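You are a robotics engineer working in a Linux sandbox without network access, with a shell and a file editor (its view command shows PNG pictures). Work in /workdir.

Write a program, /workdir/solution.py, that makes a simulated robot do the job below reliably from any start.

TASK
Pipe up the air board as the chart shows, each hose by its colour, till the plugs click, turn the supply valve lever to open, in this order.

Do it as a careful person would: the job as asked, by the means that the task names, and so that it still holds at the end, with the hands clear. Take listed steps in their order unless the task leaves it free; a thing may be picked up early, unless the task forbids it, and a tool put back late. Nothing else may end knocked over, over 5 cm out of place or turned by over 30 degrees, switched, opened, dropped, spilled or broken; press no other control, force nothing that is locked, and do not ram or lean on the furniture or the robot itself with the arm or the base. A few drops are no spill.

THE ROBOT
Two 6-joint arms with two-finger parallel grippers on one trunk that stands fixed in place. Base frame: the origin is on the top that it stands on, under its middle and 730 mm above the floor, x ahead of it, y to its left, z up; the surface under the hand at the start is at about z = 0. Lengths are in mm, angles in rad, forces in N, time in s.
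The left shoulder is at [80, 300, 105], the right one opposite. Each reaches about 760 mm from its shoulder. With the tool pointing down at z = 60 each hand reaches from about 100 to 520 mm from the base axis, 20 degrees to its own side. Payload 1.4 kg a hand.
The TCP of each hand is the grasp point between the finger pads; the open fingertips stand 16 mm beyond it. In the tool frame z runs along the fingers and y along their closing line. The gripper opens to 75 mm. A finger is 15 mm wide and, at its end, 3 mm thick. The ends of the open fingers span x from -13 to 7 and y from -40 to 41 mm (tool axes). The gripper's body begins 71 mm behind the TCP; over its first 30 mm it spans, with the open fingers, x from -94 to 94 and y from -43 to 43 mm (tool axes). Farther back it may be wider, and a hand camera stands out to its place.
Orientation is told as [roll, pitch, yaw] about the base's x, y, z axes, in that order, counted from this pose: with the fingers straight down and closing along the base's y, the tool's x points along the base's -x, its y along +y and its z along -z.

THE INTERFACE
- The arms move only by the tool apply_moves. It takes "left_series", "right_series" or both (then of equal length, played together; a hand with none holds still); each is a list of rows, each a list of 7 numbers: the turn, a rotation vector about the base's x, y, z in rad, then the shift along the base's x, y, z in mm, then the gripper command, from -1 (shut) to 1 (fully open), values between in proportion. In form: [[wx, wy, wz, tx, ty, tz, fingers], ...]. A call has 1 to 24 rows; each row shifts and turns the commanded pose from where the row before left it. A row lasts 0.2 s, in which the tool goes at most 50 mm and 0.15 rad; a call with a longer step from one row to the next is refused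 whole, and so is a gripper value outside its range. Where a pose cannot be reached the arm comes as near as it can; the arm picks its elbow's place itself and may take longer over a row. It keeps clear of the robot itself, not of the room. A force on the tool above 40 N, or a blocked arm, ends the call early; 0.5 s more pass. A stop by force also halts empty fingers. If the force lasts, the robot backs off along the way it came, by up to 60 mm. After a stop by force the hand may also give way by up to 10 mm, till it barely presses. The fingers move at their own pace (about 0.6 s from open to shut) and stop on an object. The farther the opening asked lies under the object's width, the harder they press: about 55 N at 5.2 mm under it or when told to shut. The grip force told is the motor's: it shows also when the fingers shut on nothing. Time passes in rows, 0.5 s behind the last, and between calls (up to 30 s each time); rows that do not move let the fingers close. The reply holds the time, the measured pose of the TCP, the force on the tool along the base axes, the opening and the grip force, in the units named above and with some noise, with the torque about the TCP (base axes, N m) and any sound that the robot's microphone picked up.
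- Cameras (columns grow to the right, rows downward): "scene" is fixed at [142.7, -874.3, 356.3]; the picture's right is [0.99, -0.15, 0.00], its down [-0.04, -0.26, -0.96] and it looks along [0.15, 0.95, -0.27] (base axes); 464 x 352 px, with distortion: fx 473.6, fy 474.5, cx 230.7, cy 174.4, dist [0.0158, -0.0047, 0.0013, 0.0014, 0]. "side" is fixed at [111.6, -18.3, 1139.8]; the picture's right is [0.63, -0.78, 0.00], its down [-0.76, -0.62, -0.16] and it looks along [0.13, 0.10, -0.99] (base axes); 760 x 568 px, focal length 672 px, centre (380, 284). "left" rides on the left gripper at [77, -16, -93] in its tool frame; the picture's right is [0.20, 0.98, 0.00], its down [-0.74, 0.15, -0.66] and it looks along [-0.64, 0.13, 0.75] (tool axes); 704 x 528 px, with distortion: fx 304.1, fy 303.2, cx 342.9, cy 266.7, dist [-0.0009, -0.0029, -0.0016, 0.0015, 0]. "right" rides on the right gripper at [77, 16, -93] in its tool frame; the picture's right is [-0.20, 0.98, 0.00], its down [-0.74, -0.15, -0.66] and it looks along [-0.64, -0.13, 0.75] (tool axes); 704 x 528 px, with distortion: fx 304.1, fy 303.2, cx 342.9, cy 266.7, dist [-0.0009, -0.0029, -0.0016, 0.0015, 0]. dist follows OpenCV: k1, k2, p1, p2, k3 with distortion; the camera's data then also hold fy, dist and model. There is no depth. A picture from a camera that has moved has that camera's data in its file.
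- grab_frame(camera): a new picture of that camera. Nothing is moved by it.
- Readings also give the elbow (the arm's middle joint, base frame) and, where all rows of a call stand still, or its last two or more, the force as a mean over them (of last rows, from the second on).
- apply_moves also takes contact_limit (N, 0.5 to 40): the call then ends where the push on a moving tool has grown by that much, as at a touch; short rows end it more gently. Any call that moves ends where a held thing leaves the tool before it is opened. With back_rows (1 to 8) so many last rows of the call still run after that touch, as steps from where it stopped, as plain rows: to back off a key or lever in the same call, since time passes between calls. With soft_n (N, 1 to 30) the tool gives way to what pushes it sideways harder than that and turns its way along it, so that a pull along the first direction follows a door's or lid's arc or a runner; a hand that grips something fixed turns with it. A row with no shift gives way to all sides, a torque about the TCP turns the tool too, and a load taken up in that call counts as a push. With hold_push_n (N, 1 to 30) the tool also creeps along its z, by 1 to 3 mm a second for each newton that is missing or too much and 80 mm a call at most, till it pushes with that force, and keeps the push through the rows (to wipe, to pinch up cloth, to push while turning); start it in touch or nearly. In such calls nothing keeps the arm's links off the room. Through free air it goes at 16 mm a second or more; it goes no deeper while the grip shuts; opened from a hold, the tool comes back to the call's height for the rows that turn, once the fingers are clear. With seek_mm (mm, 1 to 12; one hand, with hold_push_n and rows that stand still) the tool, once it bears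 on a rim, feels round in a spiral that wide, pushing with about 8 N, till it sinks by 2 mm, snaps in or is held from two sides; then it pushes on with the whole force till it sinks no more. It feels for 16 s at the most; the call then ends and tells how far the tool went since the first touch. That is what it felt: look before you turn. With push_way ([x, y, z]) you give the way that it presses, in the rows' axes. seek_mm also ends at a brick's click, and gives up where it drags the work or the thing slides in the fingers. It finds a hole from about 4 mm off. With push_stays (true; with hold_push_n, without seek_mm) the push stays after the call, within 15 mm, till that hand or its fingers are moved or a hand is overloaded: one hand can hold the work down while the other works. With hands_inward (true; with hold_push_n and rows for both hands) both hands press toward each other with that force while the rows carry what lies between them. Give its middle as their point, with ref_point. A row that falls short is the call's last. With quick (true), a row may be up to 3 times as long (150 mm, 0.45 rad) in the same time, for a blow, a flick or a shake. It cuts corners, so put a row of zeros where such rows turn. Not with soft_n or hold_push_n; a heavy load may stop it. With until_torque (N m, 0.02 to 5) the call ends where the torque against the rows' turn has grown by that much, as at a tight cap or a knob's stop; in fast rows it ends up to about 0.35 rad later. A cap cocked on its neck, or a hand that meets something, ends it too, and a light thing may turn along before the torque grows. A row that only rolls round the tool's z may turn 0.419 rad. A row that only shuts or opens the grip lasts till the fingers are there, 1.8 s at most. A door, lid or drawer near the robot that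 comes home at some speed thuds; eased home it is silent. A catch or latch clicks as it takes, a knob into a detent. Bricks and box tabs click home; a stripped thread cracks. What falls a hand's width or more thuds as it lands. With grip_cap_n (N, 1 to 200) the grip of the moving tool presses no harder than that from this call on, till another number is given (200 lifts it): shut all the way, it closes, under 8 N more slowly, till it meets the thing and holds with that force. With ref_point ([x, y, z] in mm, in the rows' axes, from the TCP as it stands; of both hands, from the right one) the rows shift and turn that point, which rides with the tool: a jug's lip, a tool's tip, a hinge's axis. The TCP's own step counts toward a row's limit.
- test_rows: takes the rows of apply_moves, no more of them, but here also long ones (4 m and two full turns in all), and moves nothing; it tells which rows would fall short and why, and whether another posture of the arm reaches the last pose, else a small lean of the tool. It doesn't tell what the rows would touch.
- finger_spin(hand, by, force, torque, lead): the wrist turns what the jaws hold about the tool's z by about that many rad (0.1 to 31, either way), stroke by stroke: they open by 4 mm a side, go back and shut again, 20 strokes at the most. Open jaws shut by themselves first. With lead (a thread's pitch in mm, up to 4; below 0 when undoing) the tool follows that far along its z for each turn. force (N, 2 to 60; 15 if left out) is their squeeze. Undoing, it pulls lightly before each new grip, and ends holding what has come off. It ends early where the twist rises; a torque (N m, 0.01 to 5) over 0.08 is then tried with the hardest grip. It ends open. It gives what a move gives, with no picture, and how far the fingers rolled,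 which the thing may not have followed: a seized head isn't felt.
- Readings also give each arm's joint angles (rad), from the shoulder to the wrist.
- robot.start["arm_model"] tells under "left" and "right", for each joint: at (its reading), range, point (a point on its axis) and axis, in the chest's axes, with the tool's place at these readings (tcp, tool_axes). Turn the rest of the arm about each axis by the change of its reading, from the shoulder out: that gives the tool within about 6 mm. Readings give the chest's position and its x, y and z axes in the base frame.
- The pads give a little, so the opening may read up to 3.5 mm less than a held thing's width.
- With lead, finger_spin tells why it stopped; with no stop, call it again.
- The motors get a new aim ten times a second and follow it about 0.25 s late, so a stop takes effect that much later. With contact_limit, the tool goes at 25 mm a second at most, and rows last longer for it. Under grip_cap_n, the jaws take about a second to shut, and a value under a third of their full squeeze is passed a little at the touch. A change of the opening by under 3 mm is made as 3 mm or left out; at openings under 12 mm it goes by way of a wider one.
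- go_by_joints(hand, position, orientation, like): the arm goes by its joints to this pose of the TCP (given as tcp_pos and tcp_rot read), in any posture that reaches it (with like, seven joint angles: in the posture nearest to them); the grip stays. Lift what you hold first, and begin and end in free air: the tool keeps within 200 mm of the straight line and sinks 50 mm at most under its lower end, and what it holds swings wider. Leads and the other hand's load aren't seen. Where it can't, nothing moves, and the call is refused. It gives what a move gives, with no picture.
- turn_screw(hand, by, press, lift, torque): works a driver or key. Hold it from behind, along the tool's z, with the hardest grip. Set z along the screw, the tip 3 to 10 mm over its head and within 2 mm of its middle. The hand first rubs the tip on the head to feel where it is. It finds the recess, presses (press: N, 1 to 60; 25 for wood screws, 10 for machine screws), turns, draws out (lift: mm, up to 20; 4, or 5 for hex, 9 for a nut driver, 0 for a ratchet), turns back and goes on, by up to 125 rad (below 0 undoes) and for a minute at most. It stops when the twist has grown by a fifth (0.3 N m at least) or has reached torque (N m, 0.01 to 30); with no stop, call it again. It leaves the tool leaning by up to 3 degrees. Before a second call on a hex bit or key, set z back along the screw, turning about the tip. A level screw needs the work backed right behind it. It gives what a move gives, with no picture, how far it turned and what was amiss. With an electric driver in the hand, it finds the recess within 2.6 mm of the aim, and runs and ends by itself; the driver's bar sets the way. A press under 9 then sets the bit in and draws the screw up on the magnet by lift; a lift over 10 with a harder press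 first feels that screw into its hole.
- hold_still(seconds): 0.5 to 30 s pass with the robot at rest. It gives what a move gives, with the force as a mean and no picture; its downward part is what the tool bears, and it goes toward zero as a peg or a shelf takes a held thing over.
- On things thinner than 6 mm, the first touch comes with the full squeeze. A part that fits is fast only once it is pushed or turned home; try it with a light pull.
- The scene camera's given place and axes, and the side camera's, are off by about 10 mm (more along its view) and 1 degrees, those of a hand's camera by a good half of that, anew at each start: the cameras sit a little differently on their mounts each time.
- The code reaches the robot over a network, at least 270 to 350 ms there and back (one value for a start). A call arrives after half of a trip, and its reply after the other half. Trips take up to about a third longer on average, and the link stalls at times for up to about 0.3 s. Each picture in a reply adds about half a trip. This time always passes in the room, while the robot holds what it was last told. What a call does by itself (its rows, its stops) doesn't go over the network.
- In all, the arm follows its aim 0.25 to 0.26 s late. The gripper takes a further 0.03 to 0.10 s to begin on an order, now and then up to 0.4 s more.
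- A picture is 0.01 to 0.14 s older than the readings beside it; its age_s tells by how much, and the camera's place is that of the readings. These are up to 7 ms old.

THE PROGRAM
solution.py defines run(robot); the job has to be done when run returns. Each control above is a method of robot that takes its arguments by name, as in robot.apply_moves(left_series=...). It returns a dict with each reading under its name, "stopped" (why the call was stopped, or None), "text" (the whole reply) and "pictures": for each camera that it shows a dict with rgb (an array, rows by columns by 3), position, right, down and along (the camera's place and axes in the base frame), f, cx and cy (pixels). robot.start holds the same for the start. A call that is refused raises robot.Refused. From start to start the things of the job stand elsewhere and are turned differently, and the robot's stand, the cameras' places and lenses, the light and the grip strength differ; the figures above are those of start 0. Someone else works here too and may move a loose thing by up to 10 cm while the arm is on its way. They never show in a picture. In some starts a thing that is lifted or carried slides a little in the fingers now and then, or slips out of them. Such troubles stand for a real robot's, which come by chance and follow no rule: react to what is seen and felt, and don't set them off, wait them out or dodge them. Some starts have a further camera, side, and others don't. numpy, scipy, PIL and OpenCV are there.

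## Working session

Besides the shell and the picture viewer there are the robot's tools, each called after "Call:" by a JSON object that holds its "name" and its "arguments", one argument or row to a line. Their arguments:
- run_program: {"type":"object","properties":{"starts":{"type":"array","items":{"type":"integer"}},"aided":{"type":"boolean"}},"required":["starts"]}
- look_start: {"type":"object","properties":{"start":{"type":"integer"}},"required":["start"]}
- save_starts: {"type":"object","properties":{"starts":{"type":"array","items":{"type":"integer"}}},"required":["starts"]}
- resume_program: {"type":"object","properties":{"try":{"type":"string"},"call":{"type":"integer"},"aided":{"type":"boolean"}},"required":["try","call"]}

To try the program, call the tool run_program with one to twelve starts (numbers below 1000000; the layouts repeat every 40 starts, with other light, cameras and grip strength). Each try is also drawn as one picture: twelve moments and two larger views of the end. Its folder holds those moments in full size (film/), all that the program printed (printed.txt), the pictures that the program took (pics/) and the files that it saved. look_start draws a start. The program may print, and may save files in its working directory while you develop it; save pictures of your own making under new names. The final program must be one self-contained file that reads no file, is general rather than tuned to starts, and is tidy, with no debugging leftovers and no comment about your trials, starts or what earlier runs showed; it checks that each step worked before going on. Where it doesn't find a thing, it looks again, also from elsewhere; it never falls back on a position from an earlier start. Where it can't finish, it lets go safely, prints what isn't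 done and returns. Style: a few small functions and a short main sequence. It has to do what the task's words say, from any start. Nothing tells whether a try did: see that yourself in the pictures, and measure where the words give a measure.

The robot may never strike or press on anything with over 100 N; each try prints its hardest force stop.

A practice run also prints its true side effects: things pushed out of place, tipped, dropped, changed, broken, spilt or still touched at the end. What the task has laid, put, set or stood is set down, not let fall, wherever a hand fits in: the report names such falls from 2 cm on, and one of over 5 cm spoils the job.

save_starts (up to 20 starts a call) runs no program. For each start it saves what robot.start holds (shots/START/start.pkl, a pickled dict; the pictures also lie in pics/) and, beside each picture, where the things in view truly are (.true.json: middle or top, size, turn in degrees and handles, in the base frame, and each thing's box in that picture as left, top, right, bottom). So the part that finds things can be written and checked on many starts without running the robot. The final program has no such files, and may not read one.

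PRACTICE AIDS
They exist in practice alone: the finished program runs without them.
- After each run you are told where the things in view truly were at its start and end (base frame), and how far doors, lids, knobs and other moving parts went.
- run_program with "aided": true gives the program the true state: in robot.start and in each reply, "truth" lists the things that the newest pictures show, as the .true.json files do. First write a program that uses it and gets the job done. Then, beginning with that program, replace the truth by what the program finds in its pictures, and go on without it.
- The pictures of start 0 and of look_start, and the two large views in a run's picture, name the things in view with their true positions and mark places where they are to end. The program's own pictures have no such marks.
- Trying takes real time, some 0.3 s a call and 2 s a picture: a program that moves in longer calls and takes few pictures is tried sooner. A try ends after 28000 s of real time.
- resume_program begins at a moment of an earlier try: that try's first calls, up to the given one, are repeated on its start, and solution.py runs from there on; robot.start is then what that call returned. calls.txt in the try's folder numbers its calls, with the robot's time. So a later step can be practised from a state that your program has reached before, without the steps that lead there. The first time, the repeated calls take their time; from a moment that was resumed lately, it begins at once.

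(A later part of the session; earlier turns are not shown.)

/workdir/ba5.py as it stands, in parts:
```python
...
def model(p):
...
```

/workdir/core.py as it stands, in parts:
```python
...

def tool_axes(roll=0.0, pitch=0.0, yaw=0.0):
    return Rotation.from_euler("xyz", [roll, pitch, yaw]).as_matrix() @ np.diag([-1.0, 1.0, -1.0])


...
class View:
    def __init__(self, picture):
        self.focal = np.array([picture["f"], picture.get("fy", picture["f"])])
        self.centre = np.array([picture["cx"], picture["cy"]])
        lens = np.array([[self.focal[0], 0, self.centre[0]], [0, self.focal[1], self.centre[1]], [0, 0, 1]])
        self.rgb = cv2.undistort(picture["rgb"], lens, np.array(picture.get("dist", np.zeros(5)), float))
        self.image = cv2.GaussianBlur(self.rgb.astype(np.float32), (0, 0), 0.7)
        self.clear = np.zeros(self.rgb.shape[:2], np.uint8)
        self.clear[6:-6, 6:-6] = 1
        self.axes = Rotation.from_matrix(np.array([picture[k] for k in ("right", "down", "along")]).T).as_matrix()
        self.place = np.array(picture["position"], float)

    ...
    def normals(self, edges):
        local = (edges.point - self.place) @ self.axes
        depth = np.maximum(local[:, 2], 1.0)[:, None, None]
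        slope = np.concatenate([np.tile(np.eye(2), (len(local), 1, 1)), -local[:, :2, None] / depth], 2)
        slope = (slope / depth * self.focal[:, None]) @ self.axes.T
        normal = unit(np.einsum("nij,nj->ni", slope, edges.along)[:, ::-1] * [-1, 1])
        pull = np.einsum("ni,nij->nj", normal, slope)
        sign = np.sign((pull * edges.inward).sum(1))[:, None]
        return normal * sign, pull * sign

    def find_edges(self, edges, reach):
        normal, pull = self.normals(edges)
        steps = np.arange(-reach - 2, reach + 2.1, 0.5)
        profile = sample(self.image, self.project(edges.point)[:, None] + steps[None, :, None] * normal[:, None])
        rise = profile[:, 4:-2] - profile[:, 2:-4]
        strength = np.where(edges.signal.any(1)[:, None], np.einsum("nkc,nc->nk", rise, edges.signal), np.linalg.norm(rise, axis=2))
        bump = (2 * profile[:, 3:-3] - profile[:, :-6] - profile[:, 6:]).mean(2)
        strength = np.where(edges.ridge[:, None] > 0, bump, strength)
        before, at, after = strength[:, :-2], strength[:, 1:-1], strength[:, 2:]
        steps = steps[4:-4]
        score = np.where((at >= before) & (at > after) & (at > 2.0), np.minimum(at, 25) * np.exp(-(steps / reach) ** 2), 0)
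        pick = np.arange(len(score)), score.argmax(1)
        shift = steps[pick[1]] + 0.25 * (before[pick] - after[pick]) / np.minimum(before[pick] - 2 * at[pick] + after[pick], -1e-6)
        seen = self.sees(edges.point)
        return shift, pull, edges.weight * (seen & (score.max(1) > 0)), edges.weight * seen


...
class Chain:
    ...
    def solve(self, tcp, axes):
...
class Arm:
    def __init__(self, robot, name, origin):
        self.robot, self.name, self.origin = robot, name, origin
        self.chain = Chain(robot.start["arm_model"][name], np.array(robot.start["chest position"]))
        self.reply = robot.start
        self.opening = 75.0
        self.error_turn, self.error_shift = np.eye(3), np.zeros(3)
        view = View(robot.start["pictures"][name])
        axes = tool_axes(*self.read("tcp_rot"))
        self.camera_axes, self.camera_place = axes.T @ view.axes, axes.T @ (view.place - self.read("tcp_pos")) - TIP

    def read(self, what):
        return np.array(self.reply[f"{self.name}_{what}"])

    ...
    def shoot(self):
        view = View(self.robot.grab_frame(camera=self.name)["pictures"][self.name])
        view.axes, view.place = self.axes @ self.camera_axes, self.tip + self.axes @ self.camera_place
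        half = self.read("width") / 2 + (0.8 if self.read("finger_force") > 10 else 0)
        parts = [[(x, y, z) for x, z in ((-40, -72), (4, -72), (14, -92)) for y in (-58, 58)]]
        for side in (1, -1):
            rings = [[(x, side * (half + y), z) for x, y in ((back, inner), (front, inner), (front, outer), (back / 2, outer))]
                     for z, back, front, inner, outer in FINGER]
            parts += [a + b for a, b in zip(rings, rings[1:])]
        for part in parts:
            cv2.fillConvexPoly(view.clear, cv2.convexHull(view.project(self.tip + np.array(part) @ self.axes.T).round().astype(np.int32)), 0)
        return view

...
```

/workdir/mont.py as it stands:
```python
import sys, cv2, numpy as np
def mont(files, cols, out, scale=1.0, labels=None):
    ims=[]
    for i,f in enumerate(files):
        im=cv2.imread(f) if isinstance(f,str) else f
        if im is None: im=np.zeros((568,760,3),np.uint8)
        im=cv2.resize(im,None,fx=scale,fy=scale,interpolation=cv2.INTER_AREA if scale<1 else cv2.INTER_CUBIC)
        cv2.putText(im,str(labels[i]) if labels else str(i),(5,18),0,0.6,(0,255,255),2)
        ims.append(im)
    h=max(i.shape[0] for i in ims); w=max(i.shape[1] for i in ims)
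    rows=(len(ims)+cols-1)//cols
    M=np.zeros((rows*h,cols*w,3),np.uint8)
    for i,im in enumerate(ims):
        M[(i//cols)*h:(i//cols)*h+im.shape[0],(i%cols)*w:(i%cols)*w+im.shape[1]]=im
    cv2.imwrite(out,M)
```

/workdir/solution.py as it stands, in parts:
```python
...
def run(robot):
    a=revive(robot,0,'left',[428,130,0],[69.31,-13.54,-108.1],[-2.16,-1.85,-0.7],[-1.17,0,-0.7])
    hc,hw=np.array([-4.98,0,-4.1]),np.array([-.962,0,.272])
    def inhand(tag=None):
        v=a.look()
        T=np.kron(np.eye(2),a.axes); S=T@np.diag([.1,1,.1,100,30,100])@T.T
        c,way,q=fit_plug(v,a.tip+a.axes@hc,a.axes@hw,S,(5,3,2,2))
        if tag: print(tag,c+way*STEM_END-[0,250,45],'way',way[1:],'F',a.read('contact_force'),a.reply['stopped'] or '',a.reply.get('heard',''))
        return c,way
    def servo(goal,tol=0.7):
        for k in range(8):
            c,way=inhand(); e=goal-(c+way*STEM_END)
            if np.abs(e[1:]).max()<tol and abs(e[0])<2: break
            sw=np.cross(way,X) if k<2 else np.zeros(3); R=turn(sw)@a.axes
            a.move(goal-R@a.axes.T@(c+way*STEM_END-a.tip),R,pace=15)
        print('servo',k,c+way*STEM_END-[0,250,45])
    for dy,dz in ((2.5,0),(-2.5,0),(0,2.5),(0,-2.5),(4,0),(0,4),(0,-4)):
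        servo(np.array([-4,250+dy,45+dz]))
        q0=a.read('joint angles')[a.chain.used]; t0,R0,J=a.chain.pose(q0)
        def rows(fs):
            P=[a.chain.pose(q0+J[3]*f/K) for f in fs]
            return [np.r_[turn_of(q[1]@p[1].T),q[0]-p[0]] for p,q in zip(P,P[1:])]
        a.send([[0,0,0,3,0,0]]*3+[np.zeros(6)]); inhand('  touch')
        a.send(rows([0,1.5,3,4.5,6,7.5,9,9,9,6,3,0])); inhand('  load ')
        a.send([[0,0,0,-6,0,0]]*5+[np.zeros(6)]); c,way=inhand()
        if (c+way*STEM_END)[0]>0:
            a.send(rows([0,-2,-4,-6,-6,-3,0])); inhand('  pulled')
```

View /workdir/v/a.png

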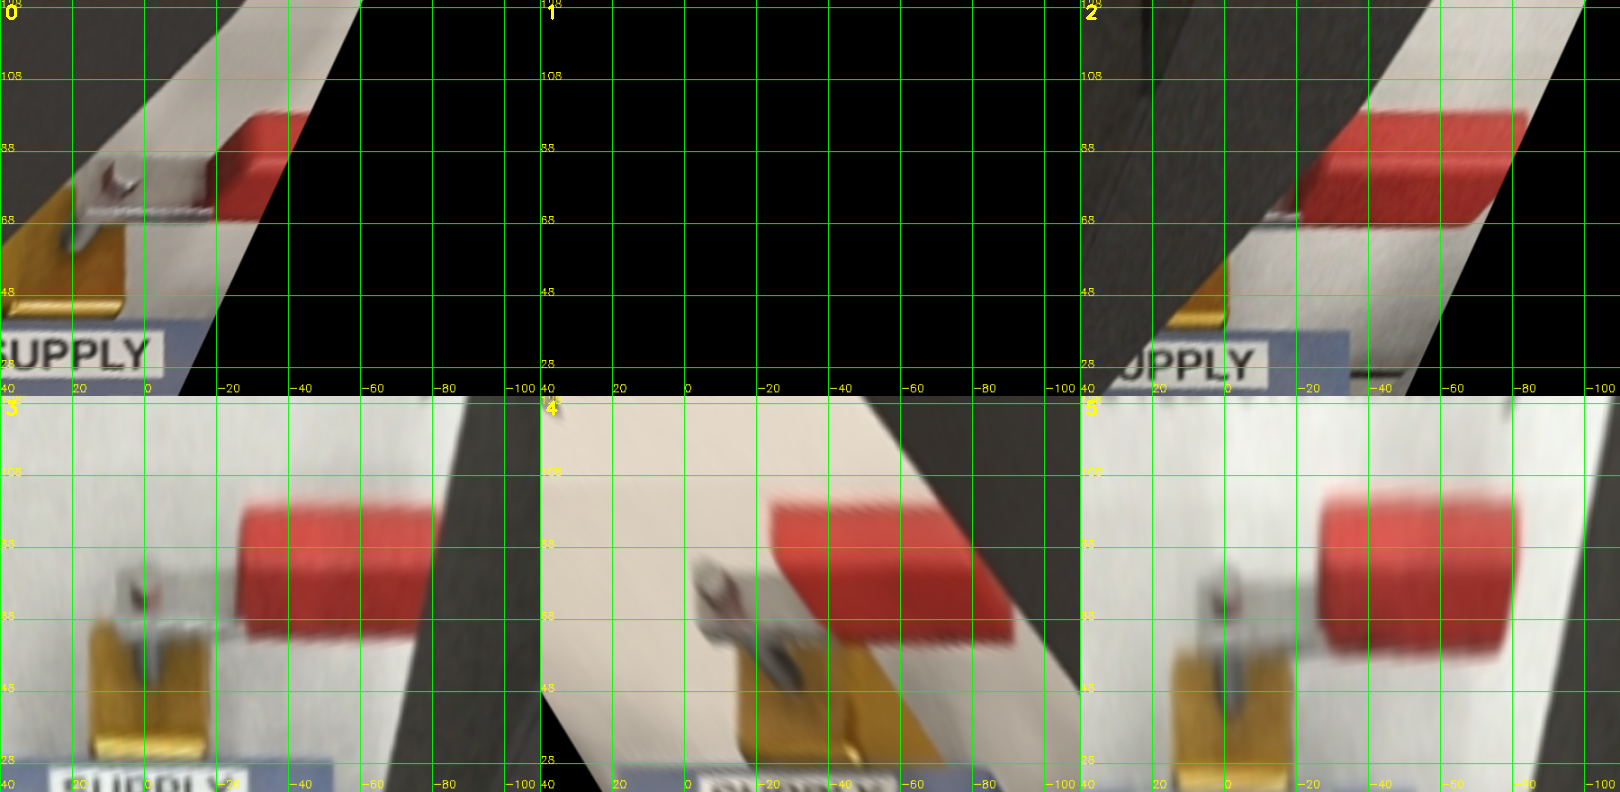

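```bash
cd /workdir && cat > src.py <<'E'
"""Pipes up the air board by its chart, then opens the supply valve.

Positions are in the board's frame (mm): x = 0 at the port faces, y = 0 at the supply block's middle, z = 0 on the
table. The arms' readings are only roughly true, so every hand picture is matched to the board's outline to place the hand.
"""
from collections import namedtuple
from itertools import product

import cv2
import numpy as np
from scipy.spatial.transform import Rotation
import dev  #dbg

X, Y, Z = np.eye(3)
CHART = dict(blue=("S", "P"), yellow=("IN", "T"), red=("A", "UP"), green=("B", "DOWN"), white=("N", "OUT"))
PORTS = {name: np.array([0.0, y, 45.0]) for name, y in
         dict(N=250, OUT=170, IN=120, S=25, T=-25, P=-120, A=-170, B=-220, UP=-305, DOWN=-425).items()}
# White labels on the blocks: middle y, half width, front x, back x, height.
LABELS = ([(PORTS[name][1], 12.05, 15.35, 39.45, 64.3) for name in "NSTPAB"]
          + [(PORTS[name][1], 22.05, 15.35, 39.45, 64.3) for name in ("OUT", "IN")]
          + [(PORTS[name][1], 22.1, 10.75, 39.2, 64.5) for name in ("UP", "DOWN")]
          + [(y, half, 45.75, 61.1, 64.3) for y, half in ((250, 28.1), (145, 49.1), (0, 31.6), (-170, 52.5))])
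BLOCKS = ((250, 31.8), (145, 52.7), (0, 59.6), (-170, 77.9), (-305, 24.7), (-425, 24.7))
LEVER_PIVOT, LEVER_HANDLE = np.array([88.0, 0.0, 0.0]), np.array(list(product((-7, 7), (-80, -27), (76.5, 88.5))))
# A plug, measured along its axis from the middle of its sleeve.
SLEEVE_R, SLEEVE_HALF, STEM_R, STEM_END, NUT_END, GRIP_AT, HOME_DEPTH = 6.5, 11.5, 3.0, 27.5, -19.5, -6.0, 15.0
HUES = dict(red=(-25, 12, 0.42), brass=(30, 46, 0.5), yellow=(43, 75, 0.45), green=(90, 170, 0.3), blue=(200, 245, 0.42))
# Cross-sections of a finger, from its tip up: z, back x, front x, inner y, outer y.
FINGER = ((0, -2, 2, 0, 2.8), (-20, -23, 2.2, 0.6, 6), (-44, -45, 3.3, 2.6, 15), (-75, -70, 2.5, 3.5, 28))
TIP = np.array([0.0, 0.0, 16.0])
JOINT_STIFFNESS = np.array([80e3, 80e3, 80e3, 10e3, 10e3, 10e3])
DRIFT = np.diag([0.02, 0.02, 0.02, 0.03, 0.03, 0.03, 3.0, 3.0, 2.0]) ** 2
BRIGHT, BLUISH, ANY = np.ones(3) / 3 ** 0.5, np.array([-1, 0, 1]) / 2 ** 0.5, np.zeros(3)

Plug = namedtuple("Plug", "colour centre way score")
Edges = namedtuple("Edges", "point along inward signal weight ridge")
Grip = namedtuple("Grip", "arm pitch")


class GiveUp(Exception):
    pass


def unit(v):
    return v / (np.linalg.norm(v, axis=-1, keepdims=True) + 1e-9)


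def turn(vector):
    return Rotation.from_rotvec(vector).as_matrix()


def turn_of(matrix):
    return Rotation.from_matrix(matrix).as_rotvec()


def tool_axes(roll=0.0, pitch=0.0, yaw=0.0):
    return Rotation.from_euler("xyz", [roll, pitch, yaw]).as_matrix() @ np.diag([-1.0, 1.0, -1.0])


def heading(way):
    return np.arctan2(way[1], way[0])


def level(yaw):
    return np.stack([np.cos(yaw), np.sin(yaw), np.zeros_like(yaw)], -1)


def sample(image, uv):
    uv = np.clip(uv, -50, 5000).astype(np.float32)
    return cv2.remap(image, uv[..., 0], uv[..., 1], cv2.INTER_LINEAR)


# ---- Pictures ----

class View:
    """An undistorted picture with its camera's pose; `clear` marks the pixels that the hand doesn't hide."""

    def __init__(self, picture):
        self.focal = np.array([picture["f"], picture.get("fy", picture["f"])])
        self.centre = np.array([picture["cx"], picture["cy"]])
        lens = np.array([[self.focal[0], 0, self.centre[0]], [0, self.focal[1], self.centre[1]], [0, 0, 1]])
        self.rgb = cv2.undistort(picture["rgb"], lens, np.array(picture.get("dist", np.zeros(5)), float))
        self.image = cv2.GaussianBlur(self.rgb.astype(np.float32), (0, 0), 0.7)
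        self.clear = np.zeros(self.rgb.shape[:2], np.uint8)
        self.clear[6:-6, 6:-6] = 1
        self.axes = Rotation.from_matrix(np.array([picture[k] for k in ("right", "down", "along")]).T).as_matrix()
        self.place = np.array(picture["position"], float)
        self.masks, self.placed = {}, False

    def project(self, points):
        local = (points - self.place) @ self.axes
        return local[..., :2] / np.maximum(local[..., 2:], 1.0) * self.focal + self.centre

    def ray(self, uv):
        flat = (np.asarray(uv) - self.centre) / self.focal
        return unit(np.concatenate([flat, np.ones_like(flat[..., :1])], -1) @ self.axes.T)

    def read(self, mask, points):
        u, v = np.moveaxis(self.project(points).round().astype(int), -1, 0)
        u, v = np.clip(u, 0, mask.shape[1] - 1), np.clip(v, 0, mask.shape[0] - 1)
        return mask[v, u] * self.clear[v, u] * ((points - self.place) @ self.axes[:, 2] > 25)

    def sees(self, points):
        return self.read(self.clear, points) > 0

    def outline(self, corners):
        hull = cv2.convexHull(self.project(corners).round().astype(np.int32))
        return cv2.fillConvexPoly(np.zeros_like(self.clear), hull, 1)

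    def sort_colours(self, white):
        hue, saturation, value = cv2.split(cv2.cvtColor((self.image / white).astype(np.float32), cv2.COLOR_RGB2HSV))
        hue = (hue + 60) % 360 - 60
        masks = {name: (hue > low) & (hue < high) & (saturation > least) & (value > 0.15) for name, (low, high, least) in HUES.items()}
        masks["white"] = (saturation < 0.13) & (value > 0.6)
        masks["any"] = np.any(list(masks.values()), axis=0)
        self.masks = {name: mask.astype(np.uint8) for name, mask in masks.items()}

    def normals(self, edges):
        """For each edge point: its inward normal in the picture, and the pixels it moves along that per mm."""
        local = (edges.point - self.place) @ self.axes
        depth = np.maximum(local[:, 2], 1.0)[:, None, None]
        slope = np.concatenate([np.tile(np.eye(2), (len(local), 1, 1)), -local[:, :2, None] / depth], 2)
        slope = (slope / depth * self.focal[:, None]) @ self.axes.T
        normal = unit(np.einsum("nij,nj->ni", slope, edges.along)[:, ::-1] * [-1, 1])
        pull = np.einsum("ni,nij->nj", normal, slope)
        sign = np.sign((pull * edges.inward).sum(1))[:, None]
        return normal * sign, pull * sign

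    def find_edges(self, edges, reach):
        """How far from each edge point the picture's nearest strong edge lies, within `reach` pixels."""
        normal, pull = self.normals(edges)
        steps = np.arange(-reach - 2, reach + 2.1, 0.5)
        profile = sample(self.image, self.project(edges.point)[:, None] + steps[None, :, None] * normal[:, None])
        rise = profile[:, 4:-2] - profile[:, 2:-4]
        strength = np.where(edges.signal.any(1)[:, None], np.einsum("nkc,nc->nk", rise, edges.signal), np.linalg.norm(rise, axis=2))
        bump = (2 * profile[:, 3:-3] - profile[:, :-6] - profile[:, 6:]).mean(2)
        strength = np.where(edges.ridge[:, None] > 0, bump, strength)
        before, at, after = strength[:, :-2], strength[:, 1:-1], strength[:, 2:]
        steps = steps[4:-4]
        score = np.where((at >= before) & (at > after) & (at > 2.0), np.minimum(at, 25) * np.exp(-(steps / reach) ** 2), 0)
        pick = np.arange(len(score)), score.argmax(1)
        shift = steps[pick[1]] + 0.25 * (before[pick] - after[pick]) / np.minimum(before[pick] - 2 * at[pick] + after[pick], -1e-6)
        seen = self.sees(edges.point)
        return shift, pull, edges.weight * (seen & (score.max(1) > 0)), edges.weight * seen


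def as_edges(items):
    return Edges(*(np.array(column, float) for column in zip(*items)))


def robust_step(slope, shift, weight, reach, stiffness, offset):
    step = np.zeros(slope.shape[1])
    for _ in range(6):
        w = weight / (1 + ((shift - slope @ step) / (reach / 4)) ** 2) ** 2 / (reach / 2) ** 2
        step = np.linalg.solve(slope.T @ (slope * w[:, None]) + stiffness, slope.T @ (w * shift) - stiffness @ offset)
    return step


def find_fingertips(views, axes, place):
    """Rays to the two open fingertips in the tool frame, for a camera roughly at `axes`, `place` from their middle."""
    image = np.max([v.image.max(2) / np.median(v.image.max(2)) for v in views], axis=0)
    focal, centre, rays = views[0].focal, views[0].centre, []
    for side in (1, -1):
        local = (np.array([[2, side * 39, 0], [2, side * 43, -26]]) - place) @ axes
        tip, root = local[:, :2] / local[:, 2:] * focal + centre
        out = unit(tip - root)
        across = out[::-1] * [-1, 1]
        a, b = np.mgrid[-45:40:0.25, -45:45:0.25]
        patch = sample(image, tip + a[..., None] * out + b[..., None] * across)
        dark = patch < (np.percentile(patch[:20], 8) + np.median(patch[-60:])) / 2
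        _, label = cv2.connectedComponents(cv2.morphologyEx(dark.astype(np.uint8), cv2.MORPH_OPEN, np.ones((9, 9))))
        finger = label == np.bincount(label[0], label[0] > 0).argmax()
        cap = finger & (a > a[finger].max() - 4)
        uv = tip + a[cap].mean() * out + b[cap].mean() * across
        rays.append(unit(axes @ np.r_[(uv - centre) / focal, 1]))
    return rays


# ---- The board in a picture ----

def board_edges(plugged):
    items = []

    def line(a, b, inward, signal, count, weight=1.0, ridge=False):
        a, b = np.array(a, float), np.array(b, float)
        items.extend((a + (b - a) * (i + 1) / (count + 1), unit(b - a), inward, signal, weight, ridge) for i in range(count))

    for name, (radius, signal), angle in product(PORTS, ((7.05, BLUISH), (3.13, -BRIGHT)), np.arange(12) * np.pi / 6):
        out = np.cos(angle) * Y + np.sin(angle) * Z
        if name not in plugged:
            items.append((PORTS[name] + radius * out, np.cross(X, out), -out, signal, 0.7, False))
    for y, half, front, back, z in LABELS:
        for x, side in ((front, 1), (back, -1)):
            line((x, y - half, z), (x, y + half, z), side * X, BRIGHT, int(half / 2.5))
            line((front, y - side * half, z), (back, y - side * half, z), side * Y, BRIGHT, 4)
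    for (y, half), side in product(BLOCKS, (1, -1)):
        line((13.4, y - side * half, 8), (13.4, y - side * half, 60), side * Y, ANY, 6, 0.3)
    line((11.5, -480, 6.8), (11.5, 295, 6.8), X, BRIGHT, 80, 0.3, True)
    return as_edges(items)


def rough_align(view, edges, reach, rolls, dollies):
    """Turns the view's camera to where the edges best meet the picture's; returns how well they do."""
    image = cv2.GaussianBlur(view.image, (0, 0), 1.5)
    rise_u, rise_v = (cv2.Sobel(image, -1, *order) / 8 * view.clear[..., None] for order in ((1, 0), (0, 1)))
    shifts = np.mgrid[-reach:reach + 1:2, -reach:reach + 1:2].reshape(2, -1).T
    axes, place, best = view.axes, view.place, (0.0, view.axes, view.place)
    for roll, dolly in product(rolls, dollies):
        view.axes, view.place = axes @ turn(roll * Z), place + dolly * axes[:, 2]
        use = view.sees(edges.point) & (edges.weight > 0.5)
        if use.sum() < 10:
            continue
        uv, normal = view.project(edges.point[use]), view.normals(edges)[0][use]
        spots = uv[:, None] + shifts[None]
        rise = sample(rise_u, spots) * normal[:, 0, None, None] + sample(rise_v, spots) * normal[:, 1, None, None]
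        score = np.clip(np.einsum("nkc,nc->nk", rise, edges.signal[use]), -6, 6).sum(0)
        if score.max() > best[0]:
            swing = np.cross(view.ray(uv.mean(0) + shifts[score.argmax()]), view.ray(uv.mean(0)))
            best = score.max(), turn(swing) @ view.axes, view.place
    _, view.axes, view.place = best
    return best[0]


def place_camera(view, edges, wide):
    """Moves the view's camera to its true pose; returns the weight of the edges met, or 0 and leaves it be."""
    axes, place = view.axes, view.place
    if wide:
        rough_align(view, edges, 46, np.radians(np.arange(-6, 7, 2)), (-12, 0, 12))
    else:
        rough_align(view, edges, 14, np.radians((-1.5, 0, 1.5)), (0,))
    stiffness = np.diag(np.repeat((0.06, 12) if wide else (0.025, 4), 3) ** -2.0)
    for reach in (8, 8, 6, 4, 3, 2, 2) if wide else (6, 4, 3, 2, 2):
        shift, pull, found, seen = view.find_edges(edges, reach)
        slope = np.c_[np.cross(pull, edges.point - view.place), -pull]
        step = robust_step(slope, shift, found, reach, stiffness, np.r_[turn_of(view.axes @ axes.T), view.place - place])
        view.axes, view.place = turn(step[:3]) @ view.axes, view.place + step[3:]
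    met = found[np.abs(shift - slope @ step) < 0.8].sum()
    view.score = met, seen.sum()  #dbg
    if met > (45 if wide else 25) and met > 0.6 * seen.sum():
        return met
    view.axes, view.place = axes, place
    return 0


def label_white(view, edges):
    use = view.sees(edges.point) & (edges.weight == 1)
    return np.percentile(sample(view.image, view.project(edges.point + 1.8 * edges.inward)[use][None])[0], 70, axis=0)


def lever_angle(view):
    """How far the red handle has swung toward the robot (rad), or None if it isn't seen."""
    angles = np.radians(np.arange(-6.0, 97))
    shapes = [view.outline(LEVER_PIVOT + LEVER_HANDLE @ turn(angle * Z)) * view.clear for angle in angles]
    red = np.array([cv2.countNonZero(shape * view.masks["red"]) for shape in shapes])
    area = np.array([cv2.countNonZero(shape) for shape in shapes])
    best = np.argmax(2 * red - area)
    return angles[best] if red[best] > max(0.7 * area[best], 80) else None


# ---- Plugs in a picture ----

def plug_edges(centre, way, eye):
    items = []
    up = eye - centre - way * ((eye - centre) @ way)
    distance, up = np.linalg.norm(up), unit(up)
    side = np.cross(way, up)

    def slant(s):
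        return (centre + s * way - eye) @ way / distance

    def flank(radius, places, weight):
        for sign in (1, -1):
            out = sign * side * np.sqrt(1 - (radius / distance) ** 2) + up * radius / distance
            items.extend((centre + s * way + radius * out, way, -out, ANY, weight, False) for s in places)

    def rim(radius, s, angles, inward, weight):
        for angle in angles:
            out = np.cos(angle) * up + np.sin(angle) * side
            items.append((centre + s * way + radius * out, np.cross(way, out), inward, ANY, weight, False))

    hidden = (SLEEVE_R - STEM_R) * max(slant(SLEEVE_HALF), 0)
    flank(SLEEVE_R, np.linspace(-9.5, 9.5, 8), 1.0)
    flank(STEM_R, np.linspace(min(SLEEVE_HALF + hidden + 1.5, 23), 25, 4), 0.5)
    flank(3.0, np.linspace(-30, -24, 3), 0.3)
    for sign in (1, -1):
        away = sign * slant(sign * SLEEVE_HALF) > -0.1
        rim(SLEEVE_R - 0.2, sign * SLEEVE_HALF, np.linspace(-1.1, 1.1, 9) if away else (1.7, 1.9, -1.7, -1.9), -sign * way, 1.0)
    if slant(-SLEEVE_HALF) > 0.1:
        rim(5.0, -SLEEVE_HALF, np.linspace(-0.7, 0.7, 5), way, 0.6)
        rim(3.0, NUT_END, np.linspace(-0.7, 0.7, 3), way, 0.5)
    rim(2.2, STEM_END, (-0.5, 0, 0.5), -way, 0.5)
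    return as_edges([item for item in items if item[0][0] < 0 or item[0][2] < 20])


def fit_plug(view, plug, axes, spread):
    """Fits the plug's outline; `spread` is how far it may shift (mm) and turn (rad) along `axes`. Scores the edges met."""
    frame = np.kron(np.eye(2), axes)
    stiffness = frame @ np.diag(np.array(spread) ** -2.0) @ frame.T
    centre, way, offset = plug.centre, plug.way, np.zeros(6)
    for reach in (5, 4, 3, 2, 2):
        edges = plug_edges(centre, way, view.place)
        shift, pull, found, seen = view.find_edges(edges, reach)
        slope = np.c_[pull, np.cross(edges.point - centre, pull)]
        step = robust_step(slope, shift, found, reach, stiffness, offset)
        centre, way, offset = centre + step[:3], turn(step[3:]) @ way, offset + step
    return Plug(plug.colour, centre, way, found[np.abs(shift - slope @ step) < 1.0].sum() / max(seen.sum(), 10))


def colour_score(view, colour, centres, ways):
    """How much each pose looks like a plug: a filled sleeve, bare around it, then nut and hose. 1.6 at best."""
    along = ((view.place - centres) * ways).sum(-1, keepdims=True)
    up = view.place - centres - along * ways
    ahead = centres + (SLEEVE_HALF + 3 + SLEEVE_R * np.abs(along) / np.linalg.norm(up, axis=-1, keepdims=True)) * ways
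    up = unit(up)
    side = np.cross(ways, up)

    def share(name, bases, lengths, widths):
        return np.mean([view.read(view.masks[name], bases + s * ways + t * side) for s, t in product(lengths, widths)], axis=0)

    return (share(colour, centres, (-9, -4.5, 0, 4.5, 9), (-4.5, 0, 4.5)) + 0.3 * share(colour, centres, (-25, -30, -35), (0,))
            + 0.3 * share("brass", centres + 3.5 * up, (-17.5, -15), (-1.5, 1.5)) - 0.5 * share(colour, centres, (-8, 0, 8), (-10, 10))
            - 0.4 * share(colour, ahead, (0,), (-4.5, 0, 4.5)) - 0.2 * share(colour, centres, (-26,), (-7, 7)))


def find_plugs(view, colour):
    """The plugs of this colour that lie in front of the board, best first."""
    mask = cv2.morphologyEx(view.masks[colour], cv2.MORPH_CLOSE, np.ones((5, 5))) * view.clear
    thickness = cv2.distanceTransform(mask, cv2.DIST_L2, 3)
    v, u = np.nonzero((thickness > 1.5) & (thickness >= cv2.dilate(thickness, np.ones((3, 3))) - 0.6))
    rays = view.ray(np.c_[u, v].astype(float))
    distance = (SLEEVE_R - view.place[2]) / np.minimum(rays[:, 2], -1e-3)
    spots, radius = view.place + rays * distance[:, None], thickness[v, u] * distance / view.focal[0]
    spots = spots[(spots[:, 0] < 5) & (distance < 480) & (radius > 3.8) & (radius < 14)]
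    spots = spots[np.unique((spots / 1.5).round(), axis=0, return_index=True)[1]]
    ways = level(np.arange(48) * np.pi / 24)
    scores, plugs = colour_score(view, colour, spots[:, None], ways[None]), []
    while scores.size and scores.max() > 1.0:
        spot, way = np.unravel_index(scores.argmax(), scores.shape)
        plug = fit_plug(view, Plug(colour, spots[spot], ways[way], 0), np.eye(3), (5, 5, 2, 0.05, 0.05, 0.2))
        plugs.append(plug._replace(score=scores.max() * plug.score))
        offset = spots - plug.centre
        scores[(np.abs(offset @ plug.way) < 22) & (np.abs(offset @ np.cross(Z, plug.way)) < 9)] = 0
        scores[spot] = 0
    return sorted((plug for plug in plugs if plug.score > 0.5), key=lambda plug: -plug.score)


# ---- The arms ----

class Chain:
    """An arm's joints, from the robot's model of it."""

    def __init__(self, model, chest):
        self.used = [i for i, (low, high) in enumerate(model["range"]) if high > low]
        self.at, self.range, points, hinges = (np.array(model[key])[self.used] for key in ("at", "range", "point", "axis"))
        self.points, self.hinges, self.tcp = points + chest, unit(hinges), np.array(model["tcp"]) + chest
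        self.axes = Rotation.from_matrix(np.array(model["tool_axes"]).T).as_matrix()

    def pose(self, angles):
        """The TCP, the tool's axes, and how they turn and shift with each joint."""
        swing, shift, points, hinges = np.eye(3), np.zeros(3), [], []
        for point, hinge, own in zip(self.points, self.hinges, turn(self.hinges * (angles - self.at)[:, None])):
            points.append(swing @ point + shift)
            hinges.append(swing @ hinge)
            swing, shift = swing @ own, shift + swing @ (point - own @ point)
        tcp = swing @ self.tcp + shift
        return tcp, swing @ self.axes, np.c_[hinges, np.cross(hinges, tcp - points)].T

    def margin(self, tcp, axes):
        """How far the joints are from their limits at this pose (rad); below 0 if it is out of reach."""
        angles, scale = self.at, np.repeat([200.0, 1.0], 3)
        for _ in range(30):
            at, own, slope = self.pose(angles)
            error, slope = np.r_[turn_of(axes @ own.T), tcp - at] * scale, slope * scale[:, None]
            if np.abs(error).max() < 0.5:
                return min((angles - self.range[:, 0]).min(), (self.range[:, 1] - angles).min())
            step = np.linalg.solve(slope.T @ slope + 100 * np.eye(6), slope.T @ error)
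            angles = angles + step * min(1, 0.5 / np.abs(step).max())
        return -1.0


class Arm:
    """One arm with its camera. `tip` (between the fingertips) and `axes` are its best known pose in the board's frame."""

    def __init__(self, robot, name, plugged):
        self.robot, self.name, self.plugged, self.side = robot, name, plugged, 1 if name == "left" else -1
        self.chain = Chain(robot.start["arm_model"][name], np.array(robot.start["chest position"]))
        self.reply, self.opening, self.white, self.clicked = robot.start, 75.0, np.full(3, 220.0), False
        self.offsets = np.zeros(9)  # what the six joints' readings are off by, then the board's place
        self.update()
        view = View(robot.start["pictures"][name])
        self.camera_axes, self.camera_place = self.axes.T @ view.axes, self.axes.T @ (view.place - self.tip)

    def read(self, what):
        return np.array(self.reply[f"{self.name}_{what}"])

    def update(self):
        self.angles = self.read("joint angles")[self.chain.used]
        self.slope = np.c_[self.chain.pose(self.angles)[2], np.r_[np.zeros((3, 3)), -np.eye(3)]]
        self.error = self.slope @ self.offsets
        self.axes = turn(self.error[:3]) @ tool_axes(*self.read("tcp_rot"))
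        self.tip = self.read("tcp_pos") + self.error[3:] + self.axes @ TIP

    def rows(self, steps):
        return {self.name + "_series": [[*map(float, step), 2 * self.opening / 75 - 1] for step in steps]}

    def send(self, steps):
        self.reply = self.robot.apply_moves(**self.rows(steps))
        self.clicked |= any(sound in str(self.reply.get("heard")) for sound in ("snap", "click"))
        self.update()
        dev.sent(self, steps)  #dbg

    def steps(self, poses):
        poses = [(self.tip, self.axes), *poses]
        return [np.r_[turn_of(b @ a.T), q - p - (b - a) @ TIP] for (p, a), (q, b) in zip(poses, poses[1:])]

    def move(self, tip, axes=None, pace=35.0):
        step = self.steps([(tip, self.axes if axes is None else axes)])[0]
        count = min(int(max(np.linalg.norm(step[3:]) / pace, np.linalg.norm(step[:3]) / 0.12)) + 1, 23)
        self.send([step / count] * count + [np.zeros(6)])

    def travel(self, tip, axes, height=100.0):
        """Goes up clear of the hoses, then across."""
        if self.tip[2] < height - 20:
            self.move(np.r_[min(self.tip[0], -45), self.tip[1], height], pace=25)
        self.move(tip, axes)

    def reaches(self, poses):
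        raw = [(tip - axes @ TIP - self.error[3:], turn(-self.error[:3]) @ axes) for tip, axes in poses]
        if any(self.chain.margin(*pose) < 0.06 for pose in raw):
            return False
        return f"{self.name} hand would fall short" not in self.robot.test_rows(**self.rows(self.steps(poses)))

    def set_opening(self, opening):
        self.opening = opening
        self.send([np.zeros(6)] * 3)

    def press(self, way, forces):
        """Pushes along `way` with each force in turn. The joints are soft, so each is aimed ahead by what it will give."""
        give = self.slope[3:, :6].T @ way / JOINT_STIFFNESS
        poses = [self.chain.pose(self.angles + give * force) for force in (0, *forces)]
        self.send([np.r_[turn_of(b[1] @ a[1].T), b[0] - a[0]] for a, b in zip(poses, poses[1:])])

    def shoot(self):
        view = View(self.robot.grab_frame(camera=self.name)["pictures"][self.name])
        dev.log(self, view)  #dbg
        return self.mount(view)

    def mount(self, view):
        """Gives the view the pose that the camera is thought to have, and masks the hand in it."""
        view.axes, view.place = self.axes @ self.camera_axes, self.tip + self.axes @ self.camera_place
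        half = self.read("width") / 2 + (0.8 if self.read("finger_force") > 10 else 0)
        parts = [[(x, y, z) for x, z in ((-40, -72), (4, -72), (14, -92)) for y in (-58, 58)]]
        for side in (1, -1):
            rings = [[(x, side * (half + y), z) for x, y in ((back, inner), (front, inner), (front, outer), (back / 2, outer))]
                     for z, back, front, inner, outer in FINGER]
            parts += [a + b for a, b in zip(rings, rings[1:])]
        for part in parts:
            view.clear[view.outline(self.tip + np.array(part) @ self.axes.T) > 0] = 0
        return view

    def look(self):
        """Takes a picture and, where it shows the board, corrects the arm's pose by it."""
        view, edges = self.shoot(), board_edges(self.plugged)
        view.placed = bool(place_camera(view, edges, wide=False) or place_camera(view, edges, wide=True))
        if view.placed:
            axes = view.axes @ self.camera_axes.T
            miss = self.steps([(view.place - axes @ self.camera_place, axes)])[0]
            self.offsets += DRIFT @ self.slope.T @ np.linalg.solve(self.slope @ DRIFT @ self.slope.T, miss)
            self.update()
            view.miss = miss  #dbg
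        view.sort_colours(self.white)
        dev.looked(self, view)  #dbg
        return view

    def go_home(self, x=230.0, y=350.0):
        """Goes to a lookout on the arm's own side, given in the base frame."""
        self.travel(np.array([x, self.side * y, 135.0]) - self.offsets[6:], tool_axes(pitch=-0.12))

    def calibrate(self, views):
        a, b = find_fingertips(views, self.camera_axes, self.camera_place)
        far = np.linalg.lstsq(np.c_[a, -b], 78.0 * Y, rcond=None)[0]
        self.camera_place = np.array([2.0, 0, -0.5]) - (a * far[0] + b * far[1]) / 2


def find_board(arm):
    """Finds the fingertips and the board in the arm's camera, and the colour that white has in it."""
    views, edges = [View(arm.robot.start["pictures"][arm.name])], board_edges(())
    arm.go_home()
    views.append(arm.shoot())
    for lookout in ((310, 130), (330, 60), (300, 220)):
        arm.go_home(*lookout)
        view = arm.shoot()
        views.append(view)
        arm.calibrate(views)
        view.clear[6:-6, 6:-6] = 1
        axes, place = arm.mount(view).axes, view.place

        def aim(origin):
            view.axes, view.place = axes, place - origin
            return view

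        guesses = [np.array([x, y, 0.0]) for x in (380, 480) for y in range(-120, 400, 30)]
        guesses.sort(key=lambda origin: -rough_align(aim(origin), edges, 40, (-0.04, 0, 0.04), (0,)))
        guesses = [origin + shift for origin in guesses[:3] for shift in (0 * X, 45 * X, -45 * X)]
        fits = [(place_camera(aim(origin), edges, wide=True), view.axes, view.place) for origin in guesses]
        met, view.axes, view.place = max(fits, key=lambda fit: fit[0])
        if met > 100:
            arm.offsets[6:8], arm.white = (place - view.place)[:2], label_white(view, edges)
            arm.update()
            if arm.look().placed:
                dev.say('board', arm.name, arm.offsets, arm.camera_place, arm.white, met)  #dbg
                return arm.go_home()
            arm.offsets[:] = 0
            arm.update()
    raise GiveUp("the air board wasn't found")
E
cat > dev.py <<'E'
import cv2, pickle, sys, numpy as np
from scipy.spatial.transform import Rotation
np.set_printoptions(precision=1,suppress=True,linewidth=250,floatmode='fixed')
N=[0]; LOG=[]; OUT=[None]; S=[None]; QUIET=[False]
def say(*a):
    if QUIET[0]: return
    if OUT[0] is None: OUT[0]=open('trace.txt','w')
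    print(*[f'{x:.2f}' if isinstance(x,(float,np.floating)) else x for x in a],file=OUT[0],flush=True)
def rpy(axes): return np.degrees(Rotation.from_matrix(axes@np.diag([-1.,1,-1])).as_euler('xyz'))
def sent(a,steps):
    r=a.reply; extra=[l[:130] for l in r['text'].split('\n') if not l.startswith(('left_','right_','time','chest','left joints','right joints','stops so far'))]
    say('    mv',a.name[0],'t',r['time'],len(steps),'tip',a.tip,'rpy',rpy(a.axes),'F',a.read('contact_force'),'w',float(a.read('width')),*extra)
def log(a,view):
    N[0]+=1; view.n=N[0]
def looked(a,view):
    m=getattr(view,'miss',None)
    say('    look',view.n,a.name[0],'placed' if view.placed else 'UNPLACED',np.round(view.score),*(('miss',np.degrees(m[:3]),m[3:]) if m is not None else ()),'tip',a.tip)
    if not QUIET[0]:
        cv2.imwrite(f'v{view.n:03d}.jpg',view.rgb[:,:,::-1],[cv2.IMWRITE_JPEG_QUALITY,96,cv2.IMWRITE_JPEG_SAMPLING_FACTOR,cv2.IMWRITE_JPEG_SAMPLING_FACTOR_444])
        pickle.dump(dict(axes=view.axes,place=view.place,focal=view.focal,centre=view.centre,clear=np.packbits(view.clear),white=a.white,plugged=set(a.plugged),tip=a.tip,tool=a.axes,placed=view.placed),open(f'v{view.n:03d}.pkl','wb'))
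def plugs(view,ps,tag=''):
    for p in ps: say('   ',tag,view.n,p.colour,p.centre,'yaw %.0f tilt %.0f q %.2f'%(np.degrees(np.arctan2(p.way[1],p.way[0])),np.degrees(np.arcsin(p.way[2])),p.score))
    if not QUIET[0]:
        with open(f'v{view.n:03d}.pkl','ab') as f: pickle.dump([tuple(p) for p in ps],f)
def load(run,n):
    import src
    f=open(f'{run}/v{n:03d}.pkl','rb'); d=pickle.load(f); ps=[]
    while True:
        try: ps+=[src.Plug(*p) for p in pickle.load(f)]
        except EOFError: break
    v=src.View.__new__(src.View); v.rgb=cv2.imread(f'{run}/v{n:03d}.jpg')[:,:,::-1].copy(); v.image=cv2.GaussianBlur(v.rgb.astype(np.float32),(0,0),0.7)
    v.__dict__.update(d); v.clear=np.unpackbits(d['clear']).reshape(v.rgb.shape[:2]); v.sort_colours(d['white']); v.plugs=ps; v.n=n
    return v
def draw(view,ps=(),board=True,plugged=()):
    import src
    im=cv2.resize(view.rgb[:,:,::-1],None,fx=2,fy=2,interpolation=cv2.INTER_CUBIC)
    cs,_=cv2.findContours(cv2.resize(view.clear,None,fx=2,fy=2),cv2.RETR_LIST,cv2.CHAIN_APPROX_SIMPLE); cv2.drawContours(im,cs,-1,(255,128,0),1)
    for E in ([src.board_edges(plugged)] if board else [])+[src.plug_edges(p.centre,p.way,view.place) for p in ps]:
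        d,_,f,s=view.find_edges(E,2)
        for p,a,b,e in zip(view.project(E.point)*2+.5,f,s,d):
            if b>0: cv2.circle(im,(int(p[0]*4),int(p[1]*4)),5,(0,255,0) if a>0 and abs(e)<1 else (255,0,255),-1,cv2.LINE_AA,2)
    for p in ps:
        a,b=(view.project(np.array([p.centre,p.centre+50*p.way]))*2).astype(int); cv2.arrowedLine(im,tuple(map(int,(a+b)//2+(b-a)//6)),tuple(map(int,b)),(255,255,0),1,cv2.LINE_AA); cv2.putText(im,'%s%.2f'%(p.colour[0],p.score),tuple(map(int,b)),0,.7,(255,255,0),2)
    return im
E
cat > t_det.py <<'E'
import dev,src,json,time,pickle,numpy as np
from src import *
from mont import mont
dev.QUIET[0]=True
def truth(n):
    T=[t for c in ('side','scene','left','right') for t in json.load(open(f'shots/{n}/pics/000_{c}.true.json'))['things']]
    org=np.array([428,[t for t in T if 'pivot' in t][0]['pivot'][1],0.]); P={}
    for t in T:
        if 'plug' in t['name']:
            w=level(np.radians(t['yaw']+90)); P[tuple(t['centre'])]=Plug(t['name'].split()[0],np.array(t['centre'])-org-4*w,w,0)
    return org,list(P.values())
def view_of(s,name,org):
    class R:
        start=s
        def grab_frame(self,camera): return s
    a=Arm(R(),name,()); a.offsets[6:]=org; a.update(); v=a.look(); a.white=label_white(v,board_edges(())); v.sort_colours(a.white); return a,v
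def judge(v,P,tag):
    t=time.time(); F=[p for c in CHART for p in find_plugs(v,c)]; dt=time.time()-t; out=[]
    for p in F:
        q=min((q for q in P if q.colour==p.colour),key=lambda q:np.linalg.norm(q.centre-p.centre)); d=p.centre-q.centre; ang=np.degrees(np.arccos(np.clip(p.way@q.way,-1,1)))
        if np.linalg.norm(d)>6 or ang>12: print(tag,'BAD',p.colour,p.centre,d,round(ang),round(p.score,2))
        else: out.append((*d,ang,p.score))
    for q in P:
        if v.sees(q.centre+np.outer([-22,0,14],q.way)).all() and not any(p.colour==q.colour and np.linalg.norm(p.centre-q.centre)<6 for p in F):
            print(tag,'MISS',q.colour,q.centre,'dist',round(np.linalg.norm(q.centre-v.place)),'score %.2f'%colour_score(v,q.colour,q.centre[None],q.way[None])[0])
    return F,out,dt
if __name__=='__main__':
    s,L=pickle.load(open('runs/013_start1/log.pkl','rb')); org,P=truth(1); ims=[]; A=[]; T=[]
    for i,(name,r,p) in enumerate(L):
        a,v=view_of({**s,**r,'pictures':{name:p}},name,org); F,o,dt=judge(v,P,f'13/{i}'); A+=o; T.append(dt); ims.append(dev.draw(v,F)[:700])
    mont([ims[i] for i in (1,2,5,6)],2,'v/a.png',0.6)
    for n in range(40):
        org,P=truth(n); s=pickle.load(open(f'shots/{n}/start.pkl','rb'))
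        for name in ('left','right'):
            a,v=view_of(s,name,org)
            if not v.placed: print(n,name,'unplaced',np.round(v.score)); continue
            F,o,dt=judge(v,P,f'{n}{name[0]}'); A+=o; T.append(dt)
    np.set_printoptions(precision=2); print(len(A),np.percentile(A,[0,5,50,95,100],axis=0),np.mean(T),max(T))
E
python t_det.py
```

```text
13/0 BAD white [-43.2 410.6   6.5] [ 79.8 373.4  -0.5] 18 0.7
13/0 BAD white [ -4.7 566.3   6.3] [118.3 529.0  -0.7] 85 0.57
13/3 BAD green [-64.6 -42.1   6.3] [ 5.8 -4.3 -0.7] 0 0.77
13/3 MISS green [-70.4 -37.9   7.0] dist 412 score 1.17
13/5 BAD red [-158.2 -461.2    6.3] [ 0.8 -0.0 -0.7] 13 0.53
2r BAD white [ -59.5 -646.5    6.7] [  89.4 -697.6   -0.3] 75 0.61
3l BAD yellow [-119.0  198.0    6.5] [-1.3 -0.5 -0.5] 180 0.77
3r BAD white [ -33.0 -681.4    6.7] [  51.6 -711.5   -0.3] 102 0.7
3r BAD white [ -51.2 -615.2    6.7] [  33.4 -645.4   -0.3] 63 0.58
6r BAD white [  -5.3 -817.4    6.1] [ 142.4 -853.7   -0.9] 49 0.61
7l BAD white [-102.0  409.1    6.6] [-15.1 270.6  -0.4] 130 0.62
7l BAD white [-11.7 410.8   6.2] [ 75.3 272.2  -0.8] 13 0.6
11r BAD white [ -60.6 -615.2    6.2] [ 110.3 -616.9   -0.8] 115 0.56
13r BAD red [ -93.9 -379.6    6.7] [-30.9  -3.3  -0.3] 173 0.67
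18r BAD white [ -58.1 -645.0    6.6] [  39.8 -556.0   -0.4] 92 0.55
20l BAD white [-88.0 405.5   6.3] [115.8 394.7  -0.7] 143 0.54
20r BAD white [ -57.8 -613.5    6.7] [ 115.0 -529.3   -0.3] 72 0.62
21r BAD white [ -40.9 -693.5    6.3] [   5.1 -793.4   -0.7] 74 0.68
21r BAD white [ -64.0 -617.9    6.5] [ -18.0 -717.9   -0.5] 108 0.5
26r BAD white [ -33.6 -687.8    6.4] [  74.4 -623.0   -0.6] 118 0.8
26r BAD white [ -55.1 -613.6    6.4] [  52.8 -548.9   -0.6] 62 0.65
26r MISS red [ -48.5 -323.0    7.0] dist 231 score 0.97
27 right unplaced [ 78.0 135.0]
28l BAD yellow [-126.3  297.9    6.5] [ 1.7 -0.4 -0.5] 19 0.57
30r BAD white [ -45.7 -619.4    6.5] [  13.1 -672.0   -0.5] 70 0.5
33l BAD white [-94.5 155.8   6.3] [-26.9  14.2  -0.7] 176 0.68
33r BAD white [ -59.6 -652.4    6.6] [  50.0 -703.1   -0.4] 63 0.73
36l BAD white [  3.7 406.3   6.5] [ 64.7 294.2  -0.5] 180 0.78
39l BAD white [-39.5 406.5   6.1] [ 48.3 302.2  -0.9] 116 0.56
39r BAD red [ -57.3 -251.6    6.6] [-0.4 -0.7 -0.4] 14 0.53
39r BAD white [ -50.2 -618.8    6.2] [  71.6 -630.1   -0.8] 119 0.63
39r BAD white [ -45.1 -673.1    6.6] [  76.6 -684.4   -0.4] 59 0.63
153 [[-1.92 -1.73 -1.34  0.07  0.53]
 [-0.46 -0.97 -1.07  0.11  0.89]
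 [ 0.83 -0.03 -0.60  0.52  1.35]
 [ 2.37  1.06  0.00  2.30  1.51]
 [ 5.68  2.34  0.12 11.51  1.56]] 0.07189251636636668 0.21185040473937988
```

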